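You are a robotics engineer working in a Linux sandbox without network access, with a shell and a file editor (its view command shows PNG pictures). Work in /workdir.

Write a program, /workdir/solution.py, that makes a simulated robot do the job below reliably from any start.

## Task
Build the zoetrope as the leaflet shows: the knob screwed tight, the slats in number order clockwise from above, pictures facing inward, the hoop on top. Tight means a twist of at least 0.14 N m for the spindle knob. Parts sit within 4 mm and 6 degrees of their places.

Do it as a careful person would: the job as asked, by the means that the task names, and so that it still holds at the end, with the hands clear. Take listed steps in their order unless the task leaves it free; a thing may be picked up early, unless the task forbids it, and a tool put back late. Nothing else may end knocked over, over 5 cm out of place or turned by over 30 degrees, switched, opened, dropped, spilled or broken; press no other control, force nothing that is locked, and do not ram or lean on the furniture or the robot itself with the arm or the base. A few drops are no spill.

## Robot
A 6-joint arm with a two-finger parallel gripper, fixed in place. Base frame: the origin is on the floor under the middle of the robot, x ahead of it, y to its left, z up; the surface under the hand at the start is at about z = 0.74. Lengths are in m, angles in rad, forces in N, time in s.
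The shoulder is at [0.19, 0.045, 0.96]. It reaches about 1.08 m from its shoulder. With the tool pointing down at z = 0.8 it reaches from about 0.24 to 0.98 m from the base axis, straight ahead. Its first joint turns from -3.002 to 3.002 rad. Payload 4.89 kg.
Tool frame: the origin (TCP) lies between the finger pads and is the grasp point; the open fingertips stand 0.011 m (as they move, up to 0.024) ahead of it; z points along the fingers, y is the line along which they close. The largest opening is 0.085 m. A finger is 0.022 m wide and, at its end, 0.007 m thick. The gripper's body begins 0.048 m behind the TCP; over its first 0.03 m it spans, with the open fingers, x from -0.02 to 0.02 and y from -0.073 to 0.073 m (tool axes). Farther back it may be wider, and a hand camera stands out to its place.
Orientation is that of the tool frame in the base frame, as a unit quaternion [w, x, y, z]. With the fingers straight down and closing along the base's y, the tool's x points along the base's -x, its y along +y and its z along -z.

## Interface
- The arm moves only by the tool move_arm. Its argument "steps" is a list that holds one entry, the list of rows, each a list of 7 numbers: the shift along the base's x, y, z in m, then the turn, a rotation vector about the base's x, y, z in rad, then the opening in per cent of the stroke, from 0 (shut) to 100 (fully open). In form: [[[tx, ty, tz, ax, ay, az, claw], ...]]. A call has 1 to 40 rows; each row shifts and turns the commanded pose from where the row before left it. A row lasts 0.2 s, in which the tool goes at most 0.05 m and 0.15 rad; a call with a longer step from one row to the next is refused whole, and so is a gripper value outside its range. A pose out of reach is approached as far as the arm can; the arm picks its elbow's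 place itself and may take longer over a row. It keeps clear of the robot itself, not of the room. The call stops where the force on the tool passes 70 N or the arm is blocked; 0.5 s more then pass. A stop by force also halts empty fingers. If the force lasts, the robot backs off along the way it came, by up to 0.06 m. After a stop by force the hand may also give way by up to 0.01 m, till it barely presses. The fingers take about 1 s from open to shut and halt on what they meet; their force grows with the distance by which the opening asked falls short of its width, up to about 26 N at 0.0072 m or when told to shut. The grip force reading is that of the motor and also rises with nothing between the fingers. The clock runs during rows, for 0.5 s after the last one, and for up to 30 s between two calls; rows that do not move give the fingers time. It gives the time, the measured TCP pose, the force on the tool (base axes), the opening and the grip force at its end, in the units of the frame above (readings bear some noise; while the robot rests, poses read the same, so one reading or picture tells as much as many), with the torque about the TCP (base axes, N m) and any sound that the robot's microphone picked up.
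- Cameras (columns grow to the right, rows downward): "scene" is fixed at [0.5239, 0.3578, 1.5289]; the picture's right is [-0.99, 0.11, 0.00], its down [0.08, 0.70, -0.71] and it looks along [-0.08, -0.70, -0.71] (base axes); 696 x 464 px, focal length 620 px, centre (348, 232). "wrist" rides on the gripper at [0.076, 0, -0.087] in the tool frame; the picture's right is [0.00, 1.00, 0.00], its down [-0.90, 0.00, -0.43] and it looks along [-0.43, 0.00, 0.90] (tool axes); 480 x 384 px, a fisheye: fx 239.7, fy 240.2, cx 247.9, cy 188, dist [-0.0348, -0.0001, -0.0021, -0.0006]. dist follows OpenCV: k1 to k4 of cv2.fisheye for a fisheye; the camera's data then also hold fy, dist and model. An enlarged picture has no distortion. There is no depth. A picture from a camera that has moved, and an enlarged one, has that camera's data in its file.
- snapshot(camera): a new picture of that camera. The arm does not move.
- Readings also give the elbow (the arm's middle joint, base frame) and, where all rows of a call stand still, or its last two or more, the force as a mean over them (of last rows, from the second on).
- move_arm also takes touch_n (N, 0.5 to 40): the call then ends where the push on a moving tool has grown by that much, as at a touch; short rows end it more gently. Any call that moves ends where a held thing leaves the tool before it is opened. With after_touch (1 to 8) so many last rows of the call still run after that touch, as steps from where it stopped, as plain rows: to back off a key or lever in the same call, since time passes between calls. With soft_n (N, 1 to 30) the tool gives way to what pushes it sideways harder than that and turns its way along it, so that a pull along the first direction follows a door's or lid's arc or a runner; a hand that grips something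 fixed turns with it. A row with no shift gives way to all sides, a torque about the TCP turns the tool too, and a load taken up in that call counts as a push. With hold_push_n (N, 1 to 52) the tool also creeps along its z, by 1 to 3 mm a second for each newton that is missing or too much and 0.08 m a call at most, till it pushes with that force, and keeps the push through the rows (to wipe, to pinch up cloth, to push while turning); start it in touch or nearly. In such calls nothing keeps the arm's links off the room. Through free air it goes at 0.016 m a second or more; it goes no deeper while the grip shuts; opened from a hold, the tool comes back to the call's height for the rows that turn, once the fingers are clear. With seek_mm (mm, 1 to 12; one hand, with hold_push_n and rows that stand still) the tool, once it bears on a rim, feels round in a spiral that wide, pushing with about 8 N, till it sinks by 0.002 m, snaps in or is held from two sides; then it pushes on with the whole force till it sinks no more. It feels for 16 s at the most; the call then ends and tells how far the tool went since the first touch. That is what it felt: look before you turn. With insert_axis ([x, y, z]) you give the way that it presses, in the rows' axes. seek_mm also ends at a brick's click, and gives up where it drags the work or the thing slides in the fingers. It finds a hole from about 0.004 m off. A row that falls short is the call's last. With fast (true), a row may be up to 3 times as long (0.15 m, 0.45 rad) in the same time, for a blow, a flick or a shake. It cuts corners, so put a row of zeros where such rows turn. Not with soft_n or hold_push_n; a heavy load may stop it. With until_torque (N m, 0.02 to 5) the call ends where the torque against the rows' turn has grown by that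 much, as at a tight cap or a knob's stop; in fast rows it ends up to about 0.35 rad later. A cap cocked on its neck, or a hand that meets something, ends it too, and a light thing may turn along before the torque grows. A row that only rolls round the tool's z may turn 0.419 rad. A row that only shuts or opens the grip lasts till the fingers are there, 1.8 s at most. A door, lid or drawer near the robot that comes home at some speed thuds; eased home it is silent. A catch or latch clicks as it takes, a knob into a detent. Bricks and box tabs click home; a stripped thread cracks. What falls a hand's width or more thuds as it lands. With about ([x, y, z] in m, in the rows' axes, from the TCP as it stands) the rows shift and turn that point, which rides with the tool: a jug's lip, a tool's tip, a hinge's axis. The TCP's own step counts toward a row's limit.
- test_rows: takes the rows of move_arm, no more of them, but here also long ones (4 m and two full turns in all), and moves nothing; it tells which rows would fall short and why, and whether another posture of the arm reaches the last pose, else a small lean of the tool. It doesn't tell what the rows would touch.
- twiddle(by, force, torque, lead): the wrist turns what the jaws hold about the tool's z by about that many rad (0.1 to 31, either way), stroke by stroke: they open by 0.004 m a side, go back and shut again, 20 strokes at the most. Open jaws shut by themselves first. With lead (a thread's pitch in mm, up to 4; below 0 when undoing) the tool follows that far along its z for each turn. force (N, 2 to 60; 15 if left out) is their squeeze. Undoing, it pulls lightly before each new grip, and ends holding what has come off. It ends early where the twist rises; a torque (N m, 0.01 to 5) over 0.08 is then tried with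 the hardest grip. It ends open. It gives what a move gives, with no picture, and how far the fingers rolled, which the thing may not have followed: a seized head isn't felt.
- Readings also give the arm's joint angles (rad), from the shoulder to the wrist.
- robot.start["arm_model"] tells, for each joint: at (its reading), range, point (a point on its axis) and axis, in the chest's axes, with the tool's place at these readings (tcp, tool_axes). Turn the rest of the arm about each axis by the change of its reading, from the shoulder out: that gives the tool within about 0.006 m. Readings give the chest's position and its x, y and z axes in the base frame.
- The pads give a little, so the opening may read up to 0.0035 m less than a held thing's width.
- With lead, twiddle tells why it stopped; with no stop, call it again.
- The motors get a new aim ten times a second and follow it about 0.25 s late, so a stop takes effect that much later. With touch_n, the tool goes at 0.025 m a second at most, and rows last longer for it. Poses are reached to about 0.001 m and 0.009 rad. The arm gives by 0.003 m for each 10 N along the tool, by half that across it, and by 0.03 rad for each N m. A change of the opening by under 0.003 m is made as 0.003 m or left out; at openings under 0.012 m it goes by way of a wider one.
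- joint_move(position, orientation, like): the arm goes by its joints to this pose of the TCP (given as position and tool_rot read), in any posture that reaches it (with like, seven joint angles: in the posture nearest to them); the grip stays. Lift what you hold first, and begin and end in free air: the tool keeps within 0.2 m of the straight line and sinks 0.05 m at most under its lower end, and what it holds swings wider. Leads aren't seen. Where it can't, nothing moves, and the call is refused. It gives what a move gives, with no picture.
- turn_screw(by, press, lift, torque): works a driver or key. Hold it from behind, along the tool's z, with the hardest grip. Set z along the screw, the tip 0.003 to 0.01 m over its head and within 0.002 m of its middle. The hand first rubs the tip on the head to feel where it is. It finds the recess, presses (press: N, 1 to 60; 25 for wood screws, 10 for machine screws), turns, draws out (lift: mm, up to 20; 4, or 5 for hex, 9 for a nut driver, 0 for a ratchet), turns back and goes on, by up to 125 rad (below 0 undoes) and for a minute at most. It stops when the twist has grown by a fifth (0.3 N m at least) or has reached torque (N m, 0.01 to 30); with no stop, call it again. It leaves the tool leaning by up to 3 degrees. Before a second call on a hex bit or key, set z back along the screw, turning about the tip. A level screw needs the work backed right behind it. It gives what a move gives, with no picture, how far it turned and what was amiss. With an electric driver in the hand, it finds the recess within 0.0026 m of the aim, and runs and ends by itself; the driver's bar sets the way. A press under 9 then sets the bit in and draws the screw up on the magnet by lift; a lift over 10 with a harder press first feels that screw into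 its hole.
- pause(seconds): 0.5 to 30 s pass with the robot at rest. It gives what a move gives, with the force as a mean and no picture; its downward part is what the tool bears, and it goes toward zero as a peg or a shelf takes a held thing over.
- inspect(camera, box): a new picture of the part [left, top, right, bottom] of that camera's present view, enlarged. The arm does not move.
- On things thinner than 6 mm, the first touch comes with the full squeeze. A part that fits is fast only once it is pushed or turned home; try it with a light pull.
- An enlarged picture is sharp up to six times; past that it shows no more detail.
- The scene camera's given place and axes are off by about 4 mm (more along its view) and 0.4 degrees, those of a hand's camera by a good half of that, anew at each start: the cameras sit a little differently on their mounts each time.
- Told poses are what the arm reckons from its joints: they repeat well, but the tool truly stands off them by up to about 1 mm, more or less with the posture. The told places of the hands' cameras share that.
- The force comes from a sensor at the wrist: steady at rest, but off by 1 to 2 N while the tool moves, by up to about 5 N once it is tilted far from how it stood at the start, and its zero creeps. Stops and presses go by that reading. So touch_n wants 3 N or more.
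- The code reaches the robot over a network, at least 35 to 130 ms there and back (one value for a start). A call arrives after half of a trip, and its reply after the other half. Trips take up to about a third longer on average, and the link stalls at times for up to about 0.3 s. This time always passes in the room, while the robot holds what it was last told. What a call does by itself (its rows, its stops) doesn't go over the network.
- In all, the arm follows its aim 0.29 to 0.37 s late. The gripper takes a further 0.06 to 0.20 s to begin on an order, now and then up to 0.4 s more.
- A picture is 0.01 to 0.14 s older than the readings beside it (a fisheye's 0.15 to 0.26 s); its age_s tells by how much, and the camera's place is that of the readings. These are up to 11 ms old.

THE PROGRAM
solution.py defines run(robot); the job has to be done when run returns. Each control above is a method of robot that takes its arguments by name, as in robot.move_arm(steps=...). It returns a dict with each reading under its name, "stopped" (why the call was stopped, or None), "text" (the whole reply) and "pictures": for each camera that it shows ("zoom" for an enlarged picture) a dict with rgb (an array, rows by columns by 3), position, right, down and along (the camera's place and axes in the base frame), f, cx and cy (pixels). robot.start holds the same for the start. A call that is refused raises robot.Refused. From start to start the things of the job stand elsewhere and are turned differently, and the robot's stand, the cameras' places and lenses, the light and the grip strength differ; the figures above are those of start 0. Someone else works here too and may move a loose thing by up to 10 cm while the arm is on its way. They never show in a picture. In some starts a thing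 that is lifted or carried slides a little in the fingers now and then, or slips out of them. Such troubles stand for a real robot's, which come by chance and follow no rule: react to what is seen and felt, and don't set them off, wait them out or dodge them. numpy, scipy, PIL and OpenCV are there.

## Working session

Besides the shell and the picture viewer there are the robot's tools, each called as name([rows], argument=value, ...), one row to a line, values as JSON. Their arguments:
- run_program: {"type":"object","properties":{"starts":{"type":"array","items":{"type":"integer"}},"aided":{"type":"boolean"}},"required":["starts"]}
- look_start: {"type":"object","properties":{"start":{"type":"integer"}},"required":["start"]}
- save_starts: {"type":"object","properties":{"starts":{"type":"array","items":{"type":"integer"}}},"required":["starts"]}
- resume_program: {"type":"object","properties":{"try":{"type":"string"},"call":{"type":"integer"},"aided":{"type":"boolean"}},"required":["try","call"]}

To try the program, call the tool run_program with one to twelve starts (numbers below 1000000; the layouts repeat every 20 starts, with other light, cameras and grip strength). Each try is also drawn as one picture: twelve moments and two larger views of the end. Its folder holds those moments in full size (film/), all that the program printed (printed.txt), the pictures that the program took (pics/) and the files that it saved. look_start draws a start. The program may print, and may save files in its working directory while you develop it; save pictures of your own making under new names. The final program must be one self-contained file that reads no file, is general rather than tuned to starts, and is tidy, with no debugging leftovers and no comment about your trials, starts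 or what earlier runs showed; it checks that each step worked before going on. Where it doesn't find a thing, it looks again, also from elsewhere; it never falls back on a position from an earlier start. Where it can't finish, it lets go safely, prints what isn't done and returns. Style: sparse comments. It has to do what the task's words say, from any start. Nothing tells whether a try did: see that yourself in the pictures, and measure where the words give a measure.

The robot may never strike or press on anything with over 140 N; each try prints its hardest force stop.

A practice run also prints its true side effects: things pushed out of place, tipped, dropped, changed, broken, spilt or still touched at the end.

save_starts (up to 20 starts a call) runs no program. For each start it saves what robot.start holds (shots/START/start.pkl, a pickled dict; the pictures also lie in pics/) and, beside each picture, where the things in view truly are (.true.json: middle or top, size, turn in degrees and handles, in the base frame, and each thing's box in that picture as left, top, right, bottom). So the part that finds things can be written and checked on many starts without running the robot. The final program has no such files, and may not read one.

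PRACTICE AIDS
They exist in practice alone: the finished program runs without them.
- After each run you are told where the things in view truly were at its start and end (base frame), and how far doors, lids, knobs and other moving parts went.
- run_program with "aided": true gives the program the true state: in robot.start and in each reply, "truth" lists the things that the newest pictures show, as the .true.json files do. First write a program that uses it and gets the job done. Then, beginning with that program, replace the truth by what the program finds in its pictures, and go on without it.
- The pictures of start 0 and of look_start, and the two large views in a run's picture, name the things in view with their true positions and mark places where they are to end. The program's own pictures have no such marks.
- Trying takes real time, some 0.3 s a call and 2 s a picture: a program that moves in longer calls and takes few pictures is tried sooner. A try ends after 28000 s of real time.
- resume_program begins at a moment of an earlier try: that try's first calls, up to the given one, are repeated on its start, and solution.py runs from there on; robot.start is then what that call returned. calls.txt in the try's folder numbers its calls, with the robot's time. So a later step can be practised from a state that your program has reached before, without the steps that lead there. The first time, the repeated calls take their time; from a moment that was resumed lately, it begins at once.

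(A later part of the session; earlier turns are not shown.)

```bash
cd /workdir && cat build.sh && cat src/core.py && cat src/dev.py && wc -l src/*.py
```

```text
#!/bin/bash
# ./build.sh final | ./build.sh [steps-expr [state.pkl]]
cd /workdir
if [ "$1" = final ]; then cat src/core.py src/vision.py src/job.py | grep -v '#DEV' > solution.py
else
 cat src/core.py src/vision.py src/job.py src/dev.py $EXTRA > solution.py
 echo "STEPS=${1:-range(99)}" >> solution.py
 if [ -n "$2" ]; then echo "STATE='$(base64 -w0 $2)'" >> solution.py; else echo "STATE=None" >> solution.py; fi
fi
python3 -m py_compile solution.py && wc -l solution.py
"""Builds the zoetrope: stacks the spindle, tightens the knob, sets the slats, lays the hoop on."""
from collections import namedtuple
from functools import partial
from itertools import product

import cv2
import numpy as np
from scipy.optimize import linear_sum_assignment
from scipy.spatial.transform import Rotation

UP = np.array([0.0, 0.0, 1.0])
TABLE = 0.74
MAT = TABLE + 0.008

# face and hole: the radii of a ring's upper edges; upper and lower: its edges' heights from its middle;
# depth: how far past its middle the fingertips go.
Kind = namedtuple("Kind", "name radius height face hole upper lower depth")
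COLUMN = Kind("wooden column", 0.016, 0.030, 0.0160, 0.0055, 0.0144, -0.0131, 0.0)
COLLAR = Kind("brass collar", 0.012, 0.008, 0.01143, 0.0061, 0.0040, -0.0036, 0.003)
BEARING = Kind("ball bearing", 0.014, 0.009, 0.01344, 0.0061, 0.0045, -0.0024, 0.0035)
KNOB = Kind("knob", 0.014, 0.015, 0.0133, 0.0043, 0.0075, -0.0033, 0.002)
BASE_RADIUS, BASE_RIM, SPINDLE_TIP = 0.070, 0.7457, 0.8587
DRUM_RADIUS, DRUM_THICK, HUB_RADIUS, DRUM_FACE = 0.087, 0.016, 0.016, 0.8205
SLOT_CIRCLE, SLOT_LONG, SLOT_WIDE, SLOT_DEEP = 0.074, 0.0346, 0.0043, 0.0118
SLAT = np.array([0.034, 0.004, 0.090])
SLAT_TOP = DRUM_FACE - SLOT_DEEP + SLAT[2]
RACK_TOP = 0.76
FLOORS = TABLE, MAT, RACK_TOP, DRUM_FACE
HOOP_OUTER, HOOP_INNER, HOOP_HEIGHT, HOOP_LID = 0.0872, 0.066, 0.014, 0.006

STROKE = 0.085
WRIST_RANGE = 2.98
CAMERA_AT = np.array([0.0758, 0.0, -0.0859])
CAMERA_AXES = np.array([[0, 1, 0], [-0.90236, 0, -0.43098], [-0.43098, 0, 0.90236]]).T
CLEAR_OF_FINGERS = 0.08
FISHEYE = dict(f=240.0, cx=247.9, cy=188.0, dist=[-0.0348, -0.0001, -0.0021, -0.0006])


class Trouble(Exception):
    """A step that could not be done."""


def unit(v):
    v = np.asarray(v, float)
    return v / np.maximum(np.linalg.norm(v, axis=-1, keepdims=True), 1e-12)


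def wrap(a):
    return (a + np.pi) % (2 * np.pi) - np.pi


def heading(a):
    return np.stack([np.cos(a), np.sin(a), np.zeros_like(a)], -1)


def bearing_of(v):
    return float(np.arctan2(v[1], v[0]))


def at_height(p, z):
    return np.array([p[0], p[1], z])


def apart(p, q):
    return float(np.hypot(p[0] - q[0], p[1] - q[1]))


def turn(rotvec):
    return Rotation.from_rotvec(rotvec).as_matrix()


def rotvec_of(R):
    return Rotation.from_matrix(R).as_rotvec()


def swing(a, b):
    """The shortest rotation vector that takes the direction a to b."""
    axis = np.cross(a, b)
    return unit(axis) * np.arctan2(np.linalg.norm(axis), np.dot(a, b))


def down(yaw, lean=0.0):
    """Fingers down, the camera looking along yaw; lean raises the camera's side."""
    R = np.column_stack([-heading(yaw), heading(yaw + np.pi / 2), -UP])
    return turn(R[:, 1] * lean) @ R


def yaw_and_tilt(R):
    tilt = swing(-UP, R[:, 2])
    return bearing_of(-(turn(-tilt) @ R)[:, 0]), tilt


def fingertip(width):
    """How far the fingertips stand ahead of the TCP at this opening."""
    return np.sqrt(0.05715 ** 2 - (width / 2 - 0.0051) ** 2) - 0.0327


class Arm:
    def __init__(self, robot):
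        self.robot = robot
        self.read(robot.start)
        self.aim = self.p, self.R
        self.claw = float(np.clip(100 * self.width / STROKE, 0, 100))

    def read(self, reply):
        self.reply = reply
        self.p = np.array(reply["position"], float)
        self.R = Rotation.from_quat(np.roll(reply["tool_rot"], -1)).as_matrix()
        self.width = reply["gripper_width"]
        self.joints = reply["joint angles"]
        self.force = np.array(reply.get("mean force", reply["contact_force"]), float)

    @staticmethod
    def shoulder(p, R):
        wrist = p - 0.242 * R[:, 2] - [0.06, 0, 0]
        return bearing_of(wrist) - np.arcsin(min(1.0, 0.1326 / np.hypot(wrist[0], wrist[1])))

    def link(self, p, R):
        """From the middle of the wrist toward the forearm's end."""
        return unit(np.cross(heading(self.shoulder(p, R) + np.pi / 2), R[:, 2]))

    def wrist(self, p, R):
        """The last joint's angle at this pose."""
        link = self.link(p, R)
        return float(np.arctan2(-link @ R[:, 1], link @ R[:, 0]))

    def rows(self, poses, step, swivel):
        """Rows through the poses, turning the way that the wrist's range allows."""
        (p0, R0), rows = self.aim, []
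        roll0 = self.joints[-1] + wrap(self.wrist(p0, R0) - self.joints[-1])
        for p1, R1 in poses:
            (yaw0, tilt0), (yaw1, tilt1) = yaw_and_tilt(R0), yaw_and_tilt(R1)
            roll1 = self.wrist(p1, R1)
            sweep = self.shoulder(p1, R1) - self.shoulder(p0, R0) - (roll1 - roll0)
            sweep += wrap(yaw1 - yaw0 - sweep)
            bend = np.linalg.norm(tilt1 - tilt0)
            n = int(np.ceil(max(1, np.linalg.norm(p1 - p0) / step, (abs(sweep) + bend) / swivel, bend / 0.15)))
            for s in np.arange(1, n + 1) / n:
                R = turn(tilt0 + s * (tilt1 - tilt0)) @ down(yaw0 + s * sweep)
                rows.append([*((p1 - p0) / n).tolist(), *rotvec_of(R @ R0.T).tolist(), self.claw])
                R0 = R
            p0, roll0 = p1, roll1
            rows += self.still(1) if n > 1 and p1 is not poses[-1][0] else []
        return rows

    def reaches(self, *poses):
        if any(abs(self.wrist(p, R)) > WRIST_RANGE for p, R in poses):
            return False
        rows = self.rows(poses, 0.12, 0.8)
        try:
            return "would fall short" not in self.robot.test_rows(steps=[rows])["text"]
        except self.robot.Refused:
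            return False

    def send(self, rows, **options):
        """Runs the rows; False if they were stopped or fell short."""
        for i in range(0, len(rows), 40):
            self.read(self.robot.move_arm(steps=[rows[i:i + 40]], **options))
            p, R = self.aim
            for row in rows[i:i + 40]:
                p, R = p + row[:3], turn(row[3:6]) @ R
            self.aim = p, R
            if self.reply["stopped"] or "out of reach" in self.reply["text"]:
                self.aim = self.p, self.R
                return False
            if np.linalg.norm(self.p - p) > 0.002 and np.linalg.norm(self.force) < 4:
                note('ASTRAY', np.round((self.p - p) * 1e3, 1), options)  #DEV
                self.aim = self.p, self.R
        return True

    def still(self, n):
        return [[0.0] * 6 + [self.claw]] * n

    def go(self, *poses, step=0.048, rest=False, opening=None):
        """Moves through the poses; with rest, the arm then stands still enough for a picture."""
        if opening is not None:
            self.claw = float(np.clip(100 * opening / STROKE, 0, 100))
        rows = self.rows(poses, step, 0.36)
        fast = any(np.linalg.norm(r[:3]) > 0.0495 or np.linalg.norm(r[3:6]) > 0.148 for r in rows)
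        if not self.send(rows + self.still(rest * (4 if fast else 2)), **({"fast": True} if fast else {})):
            return False
        return np.allclose(self.aim[0], poses[-1][0]) or self.send(self.rows(poses[-1:], 0.02, 0.1) + self.still(2 * rest))

    def feel(self, p, R, force, step=0.005):
        """Moves gently toward the pose; False where it meets something on the way."""
        return self.send(self.rows([(p, R)], step, 0.1), touch_n=force)

    def seek(self, force, width):
        """Presses down and feels round for the way on."""
        self.read(self.robot.move_arm(steps=[self.still(5)], hold_push_n=force, seek_mm=width, insert_axis=[0, 0, -1]))
        self.aim = self.p, self.aim[1]

    def grip(self, opening):
        self.claw = float(np.clip(100 * opening / STROKE, 0, 100))
        self.send(self.still(1))
        return self.width


def camera_axes(picture):
    u, _, vt = np.linalg.svd(np.column_stack([picture[k] for k in ("right", "down", "along")]))
    return u @ vt


class View:
    """An undistorted picture with its camera; fix corrects the camera's place on its mount."""

    def __init__(self, picture, fix=np.zeros(6)):
        self.image = cv2.GaussianBlur(np.asarray(picture["rgb"], np.float32), (0, 0), 0.8)
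        self.f = picture["f"]
        self.centre = np.array([picture["cx"], picture["cy"]]) - 0.5
        self.told = np.array(picture["position"], float), camera_axes(picture)
        self.grains = {}
        self.correct(fix)

    def correct(self, fix):
        p, axes = self.told
        self.p, self.axes = p + axes @ fix[:3], axes @ turn(fix[3:])

    def pixel(self, points):
        q = (points - self.p) @ self.axes
        return self.centre + self.f * q[..., :2] / np.maximum(q[..., 2:], 1e-3)

    def onto(self, point, z):
        """Where the line of sight through the point meets the height z."""
        return self.p + (point - self.p) * (z - self.p[2]) / (point[2] - self.p[2])

    def grain(self, blur):
        """The direction of the edges, as a vector of twice their normal's angle."""
        if blur not in self.grains:
            light = np.log(self.image + 25)
            gx, gy = (cv2.Sobel(light, -1, *d, scale=1 / 8) for d in ((1, 0), (0, 1)))
            xx, yy, xy = (gx * gx).mean(-1), (gy * gy).mean(-1), (gx * gy).mean(-1)
            field = np.dstack([xx - yy, 2 * xy]) / (xx + yy + 0.025 ** 2)[..., None]
            self.grains[blur] = cv2.GaussianBlur(field, (0, 0), blur)
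        return self.grains[blur]

    def inside(self, pixels, margin=1):
        size = np.array(self.image.shape[1::-1])
        return np.all((pixels >= margin) & (pixels <= size - 1 - margin), -1)

    def sample(self, pixels, image=None):
        image = self.image if image is None else image
        grid = np.asarray(pixels, np.float32)
        flat = np.clip(grid.reshape(-1, grid.shape[-2], 2), -1e4, 1e4)
        out = cv2.remap(image, flat, None, cv2.INTER_LINEAR, borderMode=cv2.BORDER_REPLICATE)
        return out.reshape(grid.shape[:-1] + image.shape[2:])

    def plan(self, centre, half, res):
        """The picture laid on a level plane: colours, where they are valid, and the points."""
        g = np.arange(-half, half + res / 2, res)
        points = centre + np.stack([*np.meshgrid(g, g), np.zeros((len(g), len(g)))], -1)
        pixels = self.pixel(points)
        return self.sample(pixels), self.inside(pixels), points


def fisheye_pixels(slopes):
    across = np.maximum(np.linalg.norm(slopes, axis=-1, keepdims=True), 1e-9)
    t = np.arctan(across)
    t = t * (1 + sum(k * t ** (2 * i + 2) for i, k in enumerate(FISHEYE["dist"])))
    return np.array([FISHEYE["cx"], FISHEYE["cy"]]) + FISHEYE["f"] * t * slopes / across


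def around(centre, radius):
    return centre + radius * heading(np.arange(8) * np.pi / 4)


def hand_picture(arm, points):
    """An enlarged picture of the hand camera that takes in these points."""
    q = ((points - arm.p) @ arm.R - CAMERA_AT) @ CAMERA_AXES
    slopes = np.clip(q[:, :2] / np.maximum(q[:, 2:], 0.01), [-1.5, -0.95], [1.5, 0.9])
    middle, half = (slopes.max(0) + slopes.min(0)) / 2, max(np.ptp(slopes, axis=0).max() / 2, 0.17)
    grid = np.stack(np.meshgrid(*[np.linspace(-half, half, 5)] * 2), -1)
    px = fisheye_pixels(middle + grid)
    box = np.clip([px[:, 0, 0].max(), px[0, :, 1].max(), px[:, -1, 0].min(), px[-1, :, 1].min()], 0, [480, 384] * 2)
    picture = arm.robot.inspect(camera="wrist", box=[int(round(b)) for b in box])["pictures"]["zoom"]
    arm.R = camera_axes(picture) @ CAMERA_AXES.T
    note('pic', arm.p.tolist())  #DEV
    return dict(picture, position=arm.p + arm.R @ CAMERA_AT)
import pickle,time
np.set_printoptions(suppress=True,linewidth=200,precision=4)
_LOG=[]; _N=[0,0]; _T0=time.time()
def note(*a):
    _LOG.append(f'[c{_N[0]} p{_N[1]}] '+' '.join(str(x) for x in a)); open('notes.txt','a').write(_LOG[-1]+'\n')
LIMIT=9999
class _End(Exception): pass
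_run=run
def run(robot):
    try: _run(robot)
    except _End: print('limit')
class _Robot:
    def __init__(s,r): s.r=r; s.start=r.start; s.Refused=r.Refused
    def __getattr__(s,k):
        f=getattr(s.r,k)
        def g(**a):
            if _N[0]>=LIMIT: raise _End()
            _N[0]+=1; o=f(**a); _N[1]+=k in('inspect','snapshot')
            if o.get('stopped') and 'touch_n' not in a and k!='twiddle': note('STOPPED',k,o['stopped'])
            return o
        return g
def dev_steps(job,steps,slats):
    job.robot=job.arm.robot=_Robot(job.robot); out=[]
    if STATE:
        import base64; d=pickle.loads(base64.b64decode(STATE)); d['spots']=[Spot(p,{[x for x in LOOKS if x.name==k][0]:v for k,v in c.items()},e) for p,c,e in d['spots']]; job.__dict__.update(d)
    for i,(n,f) in enumerate(steps):
        def g(f=f,i=i):
            d={k:v for k,v in job.__dict__.items() if k not in('robot','arm')}; d['spots']=[(s.place,{k.name:v for k,v in s.costs.items()},s.examined) for s in d['spots']]
            pickle.dump(d,open(f'state{i}.pkl','wb')); f()
        if i in STEPS: out.append((n,g))
    return out,[s for s in out if s[0].startswith("slat ")]
   278 src/core.py
    31 src/dev.py
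    24 src/e1.py
    32 src/e2.py
    18 src/e3.py
    38 src/e4.py
    53 src/e5.py
    38 src/e6.py
     7 src/e7.py
    25 src/e8.py
    13 src/e9.py
    46 src/explib.py
   832 src/job.py
    37 src/vis0.py
   509 src/vision.py
    14 src/x.py
    31 src/x_drop.py
  2026 total
```

```bash
cd /workdir && cat src/vision.py
```

```text
# Outlines are (points, tangents, seen); seen from the camera, a shape lies left of its tangents.

def circle(centre, radius, axis=UP, n=48):
    outward = heading(np.arange(n) * 2 * np.pi / n) @ turn(swing(UP, axis)).T
    return centre + radius * outward, np.cross(axis, outward), np.ones(n, bool)


def line(a, b, n):
    return a + np.outer((np.arange(n) + 0.5) / n, b - a), np.tile(unit(b - a), (n, 1)), np.ones(n, bool)


def box(centre, long, short, n=7):
    """A rectangle from its half sides, less its corners."""
    sides = [line(centre + s * (-0.85 * long - short), centre + s * (0.85 * long - short), n) for s in (1, -1)]
    ends = [line(centre + s * (long - 0.7 * short), centre + s * (long + 0.7 * short), 2) for s in (1, -1)]
    return join(*sides, *ends)


def join(*outlines):
    return tuple(np.concatenate(part) for part in zip(*outlines))


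def where(outline, seen):
    return outline[0], outline[1], outline[2] & seen


def normals_in(view, points, tangents):
    at = view.pixel(points)
    along = unit(view.pixel(points + 1e-4 * tangents) - at)
    return at, along[..., ::-1] * [-1, 1]


def trace(view, outline, reach, shade):
    """The strongest edge across each point of an outline; shade is the change of colour outward."""
    at, normals = normals_in(view, *outline[:2])
    steps = np.arange(-reach - 1, reach + 1.01, 0.5)
    profile = view.sample(at[:, None] + normals[:, None] * steps[:, None])
    slope = profile[:, 2:] - profile[:, :-2]
    slope = np.linalg.norm(slope, axis=-1) / np.sqrt(3) if shade is None else slope @ shade
    peak, rows = np.argmax(slope[:, 1:-1], 1) + 1, np.arange(len(at))
    before, top, after = (slope[rows, peak + k] for k in (-1, 0, 1))
    offset = steps[peak + 1] + np.clip(0.25 * (before - after) / np.minimum(before - 2 * top + after, -1e-6), -0.5, 0.5)
    seen = outline[2] & view.inside(at, reach + 2)
    return at + normals * offset[:, None], normals, seen, seen & (top > 2.5)


def fit(views, model, guess, spread, reaches, shade=None):
    """Fits model(x, view), an outline, to the edges; gives x and the share of it that is found."""
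    guess = np.array(guess, float)
    x, stiffness = guess.copy(), (0.5 / np.asarray(spread, float)) ** 2
    for reach in reaches:
        traces = [trace(view, model(x, view), reach, shade) for view in views]
        seen, clear = (np.concatenate([t[k] for t in traces]) for k in (2, 3))

        def misses(y):
            outlines = [model(y, view)[0] for view in views]
            return np.concatenate([((v.pixel(o) - t[0]) * t[1]).sum(1) for v, o, t in zip(views, outlines, traces)])

        first = misses(x)
        slopes = np.stack([(misses(x + d) - first) / 1e-6 for d in 1e-6 * np.eye(len(x))], 1)
        miss = first
        for scale in np.geomspace(reach, max(0.5, reach / 5), 8):
            weighted = slopes.T * clear / (1 + (miss / scale) ** 2)
            step = -np.linalg.solve(weighted @ slopes + np.diag(stiffness), weighted @ first + stiffness * (x - guess))
            miss = first + slopes @ step
        x += step
    return x, float(np.sum(clear & (np.abs(miss) < 1)) / max(seen.sum(), 0.3 * len(seen)))


def level_grid(reach, step):
    g = np.arange(-round(reach / step), round(reach / step) + 1) * step
    return np.stack(np.meshgrid(g, g, [0.0]), -1).reshape(-1, 3)


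def agreement(view, outline, shifts, step):
    """How well the outline follows the picture's edges at each of these shifts."""
    points, tangents, seen = outline
    x, y = normals_in(view, points[seen], tangents[seen])[1].T
    blur = max(1, round(0.5 * step * view.f / np.linalg.norm(points.mean(0) - view.p)))
    pixels = view.pixel(points[seen] + shifts[:, None])
    along = (view.sample(pixels, view.grain(blur)) * np.column_stack([x * x - y * y, 2 * x * y])).sum(-1)
    return (along * view.inside(pixels)).mean(1)


def search(views, model, reach, step):
    """Slides model(view), an outline, about in the level; gives its best agreement with the edges, and the shift."""
    shifts = level_grid(reach, step)
    scores = np.mean([agreement(view, model(view), shifts, step) for view in views], 0)
    return float(scores.max()), shifts[scores.argmax()]


def tipped(x):
    return turn([x[0], x[1], 0.0])[:, 2]


def ring_outline(kind, centre, axis, eye):
    sight = unit(eye - centre)
    axis = axis if sight @ axis > 0 else -axis
    top, foot = centre + kind.upper * axis, centre + kind.lower * axis
    open_face = sight @ axis > 0.2
    face, hole, rim = circle(top, kind.face, axis, 40), circle(top, kind.hole, axis, 24), circle(foot, kind.radius, axis, 32)
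    side = kind.radius * unit(np.cross(axis, sight))
    n = round(kind.height / 0.003)
    steep = np.linalg.norm(np.cross(axis, sight)) * kind.height > 0.005
    return join(where(face, open_face | ((face[0] - top) @ sight > 0)), where(hole, open_face),
                where(rim, (rim[0] - foot) @ sight > 0.15 * kind.radius),
                *[where(line(foot + s * side, top + s * side, n), steep) for s in (1, -1)])


def rest_height(kind, axis):
    """How high the middle of a ring stands over its lowest point."""
    return kind.height / 2 * abs(axis[2]) + kind.radius * np.hypot(axis[0], axis[1])


def fit_ring(views, kind, centre, axis, spread, reaches=(6, 4, 3, 2, 2)):
    """Middle, axis and share found; the radii may give a little, as the bevels shine or not."""
    frame = turn(swing(UP, axis))

    def model(x, view):
        return ring_outline(kind._replace(face=x[5], hole=x[6]), x[:3], frame @ tipped(x[3:]), view.p)

    x, share = fit(views, model, [*centre, 0, 0, kind.face, kind.hole], [*spread, 5e-5, 5e-5], reaches)
    alike = abs(x[5] - kind.face) < 0.0007 and abs(x[6] - kind.hole) < 0.0009
    return x[:3], frame @ tipped(x[3:]), share * alike


def find_ring(views, kind, near, reach=0.008):
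    """The pose of a ring that stands, leans or lies about there: middle, axis, share of it found."""
    poses = [(TABLE, UP), (MAT, UP)]
    for tilt, n in ((0.3, 8), (0.6, 12)):
        poses += [(TABLE, np.cos(tilt) * UP + np.sin(tilt) * way) for way in heading(np.arange(n) * 2 * np.pi / n)]
    poses += [(floor, way) for floor in (TABLE, MAT) for way in heading(np.arange(16) * np.pi / 16)]
    tried = []
    for floor, axis in poses:
        centre = at_height(near, floor + rest_height(kind, axis))
        score, shift = search(views, lambda view: ring_outline(kind, centre, axis, view.p), reach, 0.001)
        tried.append((score, centre + shift, axis))
    tried.sort(key=lambda t: -t[0])
    fits = [fit_ring(views, kind, centre, axis, [0.003] * 3 + [0.1] * 2) for _, centre, axis in tried[:6]]
    centre, axis, share = max(fits, key=lambda f: f[2])
    return centre, axis * np.sign(axis[2] + 1e-9), share


def fit_circle(views, centre, axis, radius, spread, reaches):
    """The rim of a red thing: middle, axis and share found."""
    frame = turn(swing(UP, axis))
    x, share = fit(views, lambda x, _: circle(x[:3], radius, frame @ tipped(x[3:]), 90), [*centre, 0, 0], spread, reaches, LESS_RED)
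    return x[:3], frame @ tipped(x[3:]), share


def slot_outline(angle):
    return box(SLOT_CIRCLE * heading(angle), SLOT_LONG / 2 * heading(angle + np.pi / 2), -SLOT_WIDE / 2 * heading(angle))


SLOTS = join(*[slot_outline(-k * np.pi / 6) for k in range(12)])
FIXED = 1e-7
BRIGHTER = np.ones(3) / 3
LESS_RED = np.array([-1.0, 0.5, 0.5])


def drum_outline(centre, yaw, axis=UP):
    R = turn(swing(UP, axis)) @ turn(yaw * UP)
    return centre + SLOTS[0] @ R.T, SLOTS[1] @ R.T, SLOTS[2]


def find_drum(view, near, reach=0.012, axis=UP, seen=lambda yaw: True, spread=(0.005, 0.005, 0.005, 0.02, 0.02)):
    """The middle of the drum floor's face, its axis, the direction of one slot, and the share found."""
    tried = [(*search([view], lambda _: where(drum_outline(near, yaw, axis), seen(yaw)), reach, 0.002), yaw)
             for yaw in np.arange(12) * np.pi / 72]
    _, shift, yaw = max(tried, key=lambda t: t[0])
    frame, shown = turn(swing(UP, axis)), seen(yaw)
    x, share = fit([view], lambda x, _: where(drum_outline(x[:3], x[5], frame @ tipped(x[3:])), shown),
                   [*near + shift, 0, 0, yaw], [*spread, 0.05], (7, 4, 3, 2), BRIGHTER)
    return x[:3], frame @ tipped(x[3:]), x[5], share


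def calibrate(views, centre, yaw):
    """The hand camera's offset on its mount, from views of the drum floor from several sides."""
    def model(x, view):
        view.correct(x[:6])
        return drum_outline(x[6:9], x[9], tipped(x[10:]))

    x, share = fit(views, model, [0] * 6 + [*centre, yaw, 0, 0], [0.002] * 3 + [0.004] * 3 + [0.005] * 3 + [0.05, 0.01, 0.01],
                   (12, 8, 5, 3, 2, 2), BRIGHTER)
    return x[:6], x[6:9], share


def tones(colours):
    """Logarithms of brightness, of red over green and of green over blue."""
    red, green, blue = np.moveaxis(np.log(np.asarray(colours, np.float32) + 15), -1, 0)
    return np.stack([(red + green + blue) / 3, red - green, green - blue], -1)


def redness(tone):
    return tone[..., 1] - np.maximum(tone[..., 2], 0)


def woodness(tone):
    return np.minimum(tone[..., 1] + tone[..., 2], 2 * tone[..., 2])


def find_round(view, centre, half, shade, rims):
    """Likely places of a big round thing, best first; rims pairs each radius with the shade's rise inward."""
    res, gap = 0.004, 0.009
    colours, valid, points = view.plan(at_height(centre, 0.757), half, res)
    field, score = np.where(valid, shade(tones(colours)), np.nan).astype(np.float32), 0
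    for radius, rise in rims:
        for way in heading(np.arange(24) * np.pi / 12):
            inner, outer = (cv2.warpAffine(field, np.column_stack([np.eye(2), -way[:2] * r / res]), field.shape,
                                           borderValue=np.nan) for r in (radius - gap, radius + gap))
            score = score + np.nan_to_num(np.clip((inner - outer) / rise, -1, 1)) / (24 * len(rims))
    score = cv2.GaussianBlur(score, (0, 0), 1.2)
    peaks = (score == cv2.dilate(score, np.ones((15, 15)))) & (score > 0.45)
    return list(points[peaks][np.argsort(-score[peaks])])


def disc(outer, inner=0.0):
    g = np.arange(-int(outer), int(outer) + 1)
    r = np.hypot(*np.meshgrid(g, g))
    kernel = ((r <= outer) & (r >= inner)).astype(np.float32)
    return kernel / kernel.sum()


class Plan:
    """What lies about on the table, seen from above; grounds are the tones of the table and the mats."""

    def __init__(self, view, grounds, centre, half, res=0.002):
        colours, self.valid, self.points = view.plan(centre, half, res)
        self.valid &= view.pixel(self.points)[..., 1] < view.centre[1] + CLEAR_OF_FINGERS * view.f
        self.whole = cv2.erode(self.valid * 1.0, np.ones((17, 17))) > 0
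        self.res, self.tone = res, tones(colours)
        self.lighter = self.tone[..., 0] - tones(cv2.medianBlur(colours.astype(np.uint8), 2 * round(0.035 / res) + 1))[..., 0]
        away = np.stack([np.linalg.norm((self.tone - g) * [0.08, 1, 1], axis=-1) + 0.5 * np.maximum(self.tone[..., 0] - g[0] - 0.2, 0)
                         for g in grounds])
        self.mat = (away[1] < away[0]) * 1.0
        self.odd = np.clip(np.maximum(away.min(0) / 0.04, np.abs(self.lighter) / 0.25) - 1, 0, 1).astype(np.float32) * self.valid
        self.table = grounds[0]

    def at(self, field, points):
        cells = np.round((points[..., :2] - self.points[0, 0, :2]) / self.res).astype(int)
        inside = np.all((cells >= 0) & (cells < len(field)), -1)
        cells = np.clip(cells, 0, len(field) - 1)
        return field[cells[..., 1], cells[..., 0]] * inside

    def bulky(self):
        """Points, 2 cm apart, that large things cover."""
        kernel, stride = disc(0.04 / self.res), round(0.02 / self.res)
        odd, valid = (cv2.filter2D(np.float32(f), -1, kernel, borderType=cv2.BORDER_CONSTANT) for f in (self.odd, self.valid))
        return self.points[::stride, ::stride][((odd > 0.55 * valid) & self.valid)[::stride, ::stride]]

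    def spots(self):
        """Small things that lie free: for each its place and how unlike each kind of ring it looks."""
        kernel = np.pad(disc(6), 9) - disc(15, 11)
        score = cv2.GaussianBlur(cv2.filter2D(self.odd, -1, kernel), (0, 0), 1.5)
        found = []
        for i in zip(*np.nonzero((score == cv2.dilate(score, np.ones((17, 17)))) & (score > 0.35) & self.whole)):
            distance = np.linalg.norm(self.points - self.points[i], axis=-1)
            own = (distance < 0.013) & (self.odd > 0.5)
            size = self.res * np.sqrt(self.odd[distance < 0.021].sum() / np.pi)
            looks = np.array([size, np.median(self.lighter[own]), *(np.median(self.tone[own], 0) - self.table)[1:]])
            doubt = (max(0.0, 0.7 - score[i]) / 0.1) ** 2
            found.append((self.points[i], {kind: doubt + (((looks - usual) / spread) ** 2).sum() for kind, (usual, spread) in LOOKS.items()}))
        return found


# Radius, lightness and two tones against the table's: what is usual and by how much it varies.
LOOKS = {COLUMN: ([0.019, 0.0, 0.26, 0.24], [0.002, 0.5, 0.08, 0.08]),
         COLLAR: ([0.014, 0.0, 0.2, 0.4], [0.002, 0.5, 0.1, 0.18]),
         BEARING: ([0.014, 0.0, 0.12, -0.04], [0.002, 0.5, 0.06, 0.06]),
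         KNOB: ([0.016, -0.7, 0.13, -0.06], [0.002, 0.2, 0.06, 0.06])}


def ground_tones(base_view, base, drum_view, drum):
    table = np.median(tones(base_view.sample(base_view.pixel(circle(base, 0.095)[0]))), 0)
    beside = tones(drum_view.sample(drum_view.pixel(np.vstack([circle(drum, r)[0] for r in (0.105, 0.125)]))))
    other = np.linalg.norm((beside - table)[:, 1:], axis=1) > 0.06
    return table, np.median(beside[other] if other.mean() > 0.15 else beside, 0)


def slat_axes(facing, lean=0.0):
    """Across a slat, out of its picture, and up."""
    across = heading(facing - np.pi / 2)
    return turn(across * lean) @ np.column_stack([across, heading(facing), UP])


def face_outline(foot, axes):
    """The border of a slat's picture, and the line where the slat leaves the rack."""
    corners = [(-0.0158, 0.03), (-0.0158, 0.0824), (0.0158, 0.0824), (0.0158, 0.03), (-0.015, 0.009), (0.015, 0.009)]
    a, b, c, d, e, f = foot + np.array([[x, SLAT[1] / 2, z] for x, z in corners]) @ axes.T
    return join(line(a, b, 6), line(b, c, 6), line(c, d, 6), line(e, f, 4))


def rack_place(centre, facing, place):
    return centre + slat_axes(facing) @ [0.045 * (place % 6 - 2.5), 0.0275 - 0.055 * (place // 6), 0]


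def rough_rack(plan):
    """How well a rack shows, its middle and the way that it faces, toward the robot."""
    field = plan.odd * (redness(plan.tone) < 0.3) * np.clip((plan.table[0] + 0.1 - plan.tone[..., 0]) / 0.3, 0.3, 1)
    field = cv2.resize(field.astype(np.float32), None, fx=1 / 3, fy=1 / 3, interpolation=cv2.INTER_AREA)
    g = np.arange(-32, 33) * 3 * plan.res
    grid, best = np.stack([*np.meshgrid(g, g), np.zeros((65, 65))], -1), (-1,)
    for facing in np.arange(48) * np.pi / 48:
        x, y, _ = np.moveaxis(np.abs(grid @ slat_axes(facing)), -1, 0)
        inner, outer = (x < 0.135) & (y < 0.045), (x < 0.165) & (y < 0.085)
        rim = outer & ~inner
        score = cv2.filter2D(field, -1, inner / inner.sum() - rim / rim.sum(), borderType=cv2.BORDER_CONSTANT)
        row, column = np.unravel_index(score.argmax(), score.shape)
        if score.max() > best[0]:
            best = score.max(), plan.points[3 * row + 1, 3 * column + 1], facing
    score, centre, facing = best
    return score, at_height(centre, MAT), facing + np.pi * (heading(facing) @ centre > 0)


def rack_outline(centre, facing, places, leans):
    return join(*[face_outline(rack_place(centre, facing, i), slat_axes(facing, lean)) for i, lean in zip(places, leans)])


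def search_rack(view, centre, facing, places):
    tried = [(*search([view], lambda _: rack_outline(centre, facing + d, places, [0] * 12), 0.033, 0.003), facing + d)
             for d in np.arange(-7, 8) * 0.025]
    _, shift, facing = max(tried, key=lambda t: t[0])
    return centre + shift, facing


def fit_rack(view, centre, facing, places):
    """The rack's middle and facing, and for each of these places the slat's foot, axes and share found."""
    n = len(places)
    x, _ = fit([view], lambda x, _: rack_outline(at_height(x, MAT), x[2], places, x[3:]), [*centre[:2], facing] + [0] * n,
               [0.003, 0.003, 0.0005 * n] + [0.02] * n, (9, 6, 4, 3, 2), -BRIGHTER)
    centre, facing, slats = at_height(x, MAT), x[2], {}
    across = slat_axes(facing)[:, 0]
    for place, lean in zip(places, x[3:]):
        foot = rack_place(centre, facing, place)
        y, share = fit([view], lambda y, _: face_outline(foot + y[0] * across, slat_axes(facing, y[1])),
                       [0, lean], [0.001, 0.01], (3, 2), -BRIGHTER)
        slats[place] = foot + y[0] * across, slat_axes(facing, y[1]), share
    return centre, facing, slats


def numeral(number):
    """A number as the slats show it, at 2 pixels a millimetre."""
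    digits = []
    for digit in str(number):
        cells = np.array([[c == "#" for c in row.split()[int(digit)]] for row in DIGITS], np.float32)
        digits.append(cv2.resize(cells, (16, 24)))
    text = np.hstack([np.pad(d, ((3, 3), (1, 2))) for d in digits])
    margin = (46 - text.shape[1]) // 2
    return cv2.GaussianBlur(np.pad(text, ((0, 0), (margin, 46 - text.shape[1] - margin))), (0, 0), 1.6)


DIGITS = """
.####. ..##.. .####. .####. ...##. ###### .####. ###### .####. .####.
##..## ####.. ##..## ##..## ..###. ##.... ##..#. ....## ##..## ##..##
##..## ..##.. ....## ....## .#.##. ##.... ##.... ...##. ##..## ##..##
##..## ..##.. ...##. ..###. .#.##. #####. #####. ...##. .####. ##..##
##..## ..##.. ..##.. ...##. #..##. ....## ##..## ..##.. .####. .#####
##..## ..##.. .##... ....## ###### ....## ##..## ..##.. ##..## ....##
##..## ..##.. ##.... ##..## ...##. ##..## ##..## .##... ##..## .#..##
.####. ###### ###### .####. ...##. .####. .####. .##... .####. .####.
""".strip().splitlines()


def number_scores(view, foot, axes):
    """How well the print on the side of a slat that is seen matches each of the numbers 1 to 12."""
    side = 1 if (view.p - foot) @ axes[:, 1] > 0 else -1
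    size, height = (1.0, 0.0675) if side > 0 else (1.36, 0.0595)
    x, z = np.meshgrid(np.arange(27, -28, -1) * 0.0005 * size * side, height + np.arange(23, -23, -1) * 0.0005 * size)
    ink = -side * view.sample(view.pixel(foot + np.stack([x, np.full_like(x, side * SLAT[1] / 2), z], -1) @ axes.T)).mean(-1)
    ink, *numerals = [a - cv2.GaussianBlur(a, (0, 0), 4) for a in [ink] + [numeral(n) for n in range(1, 13)]]
    return np.array([cv2.matchTemplate(ink, n, cv2.TM_CCOEFF_NORMED).max() for n in numerals])


def slat_outline(centre, axes, eye):
    sight, lines = (eye - centre) @ axes, []
    normal = np.sign(sight[1]) * axes[:, 1]
    for i, j, n in ((0, 2, 12), (2, 0, 7)):
        for s in (1, -1):
            middle = centre + s * SLAT[i] / 2 * axes[:, i] + SLAT[1] / 2 * normal * np.sign(SLAT[i] / 2 - s * sight[i])
            along = 0.46 * SLAT[j] * np.cross(normal, s * axes[:, i])
            lines.append(line(middle - along, middle + along, n))
    return join(*lines)


def depth_of(axes):
    """How far a slat reaches below its middle."""
    return np.abs(axes[2]) @ SLAT / 2


def slat_spots(view, near, reach):
    """Places where something like a slat lies, the likeliest first."""
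    shifts, centre = level_grid(reach, 0.004), at_height(near, MAT)
    scores = np.max([agreement(view, slat_outline(centre, slat_axes(a, np.pi / 2), view.p), shifts, 0.004) for a in np.arange(24) * np.pi / 24], 0)
    field = scores.reshape(round(len(scores) ** 0.5), -1)
    peaks = np.flatnonzero(field == cv2.dilate(field, np.ones((13, 13))))
    return centre + shifts[peaks[np.argsort(-scores[peaks])]]


def find_slat(views, k, near, reach):
    """The foot and axes of slat k, which lies, leans or stands about near(height), and how surely it is that."""
    def guess(floor, axes):
        centre = near(floor + depth_of(axes))
        score, shift = search(views, lambda view: slat_outline(centre, axes, view.p), reach, reach / 6)
        return score, centre + shift, axes

    turns = np.arange(36) * np.pi / 18
    poses = [slat_axes(a, lean) for a in turns for lean in (1.35, 1.05, 0.75, 0.45)]
    poses += [axes for a in turns[:18] for axes in (slat_axes(a), slat_axes(a, np.pi / 2), slat_axes(a) @ turn([0, np.pi / 2, 0]))]
    guesses = [guess(floor, axes) for floor in FLOORS for axes in poses]
    best = None, None, -1.0
    for _, centre, axes in sorted(guesses, key=lambda g: -g[0])[:10]:
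        scale = views[0].f / np.linalg.norm(centre - views[0].p)
        x, share = fit(views, lambda x, view: slat_outline(x[:3], turn(x[3:]) @ axes, view.p), [*centre, 0, 0, 0],
                       [0.003] * 3 + [0.1] * 3, (round(0.004 * scale), round(0.002 * scale), 3, 2, 2), BRIGHTER)
        for flip in ([1, 1, 1], [-1, -1, 1], [-1, 1, -1], [1, -1, -1]):
            turned = turn(x[3:]) @ axes * flip
            foot = x[:3] - SLAT[2] / 2 * turned[:, 2]
            scores = np.max([number_scores(view, foot, turned) for view in views], 0)
            sure = share * (2 * scores[k] - scores.max())
            best = max(best, (foot, turned, sure), key=lambda b: b[2])
    return best


def hidden(points, eye, boxes):
    """Which points lie behind any of these boxes, each a middle, axes and half sides."""
    behind = np.zeros(len(points), bool)
    for middle, axes, half in boxes:
        start, way = (points - middle) @ axes, (eye - points) @ axes + 1e-12
        enter, leave = np.sort([(-half - start) / way, (half - start) / way], 0)
        behind |= np.maximum(enter.max(1), 0) < np.minimum(leave.min(1), 1)
    return behind


def slat_box(foot, axes):
    return foot + SLAT[2] / 2 * axes[:, 2], axes, SLAT / 2


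def slot_place(centre, yaw, slot):
    """The foot and the axes of a slat that stands in this slot, counted clockwise."""
    angle = yaw - slot * np.pi / 6
    return centre + SLOT_CIRCLE * heading(angle) - SLOT_DEEP * UP, slat_axes(angle + np.pi)


def sight_slot(view, centre, yaw, slot, boxes):
    """The drum's middle, the direction of slot 0, the foot of a slat in this slot, and the share of that slot found."""
    def seen(angle):
        return ~hidden(drum_outline(centre, angle)[0], view.p, boxes)

    centre, axis, angle, _ = find_drum(view, centre, 0.002, UP, seen, (0.001, 0.001, 0.0003, 0.003, 0.003))
    yaw += wrap(12 * (angle - yaw)) / 12
    own = where(drum_outline(centre, yaw, axis), seen(yaw))
    points, tangents, shown = (np.split(part, 12)[slot] for part in own)
    shift, share = fit([view], lambda x, _: (points + x, tangents, shown), np.zeros(3), [0.0003, 0.0003, FIXED], (3, 2), BRIGHTER)
    note('slot', np.round(shift[:2] * 1e3, 2), np.round(axis[:2], 3), round(share, 2))  #DEV
    return centre, yaw, points.mean(0) + shift - SLOT_DEEP * UP, share


def edge_outline(foot, axes, eye):
    """The narrow side of a held slat that is toward the eye: its flanks, and its lower end."""
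    side = np.sign((eye - foot) @ axes[:, 0])
    corners = [[side * SLAT[0] / 2, y * side * SLAT[1] / 2, z] for y, z in ((-1, 0), (1, 0), (1, 0.055), (-1, 0.055))]
    a, b, c, d = foot + np.array(corners) @ axes.T
    return join(line(b, c, 14), line(d, a, 14)), line(0.8 * a + 0.2 * b, 0.2 * a + 0.8 * b, 4)


def fit_held_slat(view, foot, axes):
    """A slat in the fingers, which may have slid or turned in its own plane: foot, axes and share found."""
    hold = np.array([0, 0, SLAT[2] - 0.012])

    def pose(x):
        turned = axes @ turn([x[3], x[4], 0])
        return foot + axes @ (hold + x[:3]) - turned @ hold, turned

    x, _ = fit([view], lambda x, _: edge_outline(*pose(x), view.p)[0], np.zeros(5), [FIXED, 0.0005, FIXED, 0.01, FIXED], (8, 4, 2), BRIGHTER)
    x, _ = fit([view], lambda x, _: edge_outline(*pose(x), view.p)[1], x, [0.001, FIXED, 0.001, FIXED, 0.02], (50, 4), BRIGHTER)
    x, share = fit([view], lambda x, _: join(*edge_outline(*pose(x), view.p)), x, [0.001, 0.0005, 0.001, 0.01, 0.02], (3, 2), BRIGHTER)
    note('held', np.round(x * 1e3, 2), round(share, 2))  #DEV
    return *pose(x), share


def fit_standing_slat(view, foot, axes):
    """How far a slat's top stands over its due height, and the share of it found."""
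    def model(x, _):
        middle, long, short = foot + axes @ (x + [0, 0, SLAT[2]]), SLAT[0] / 2 * axes[:, 0], SLAT[1] / 2 * axes[:, 1]
        return join(box(middle, long, short), *[line(middle + s * (long - 0.6 * short), middle + s * (long + 0.6 * short), 3) for s in (1, -1)])

    tried = [(search([view], lambda _: model(np.array([0, 0, z]), view), 0.004, 0.0004), z) for z in np.arange(-2, 8) * 0.002]
    (_, shift), z = max(tried, key=lambda t: t[0][0])
    x, share = fit([view], model, shift @ axes + [0, 0, z], [0.001, 0.001, 0.002], (5, 3, 2))
    note('stands', np.round(x * 1e3, 2), round(share, 2))  #DEV
    return x[2], share


def standing_slats(view, centre):
    """From above the drum: the direction of one slot, and which slots hold a slat, clockwise from it."""
    rim = circle(centre, DRUM_RADIUS, UP, 120)

    def scores(yaw, slot):
        own = [np.split(part, 12)[slot] for part in drum_outline(centre, yaw)]
        empty = join(own, where(rim, (rim[0] - centre) @ heading(yaw - slot * np.pi / 6) > 0.085))
        filled = slat_outline(*slat_box(*slot_place(centre, yaw, slot))[:2], view.p)
        return [agreement(view, outline, level_grid(reach, 0.001), 0.001).max() for outline, reach in ((empty, 0.001), (filled, 0.003))]

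    tried = {yaw: np.array([scores(yaw, slot) for slot in range(12)]) for yaw in np.arange(24) * np.pi / 144}
    yaw = max(tried, key=lambda yaw: tried[yaw].max(1).sum())
    note('slots', np.round(tried[yaw] @ [1, -1], 2))  #DEV
    return yaw, tried[yaw] @ [1, -1] < 0.35
```

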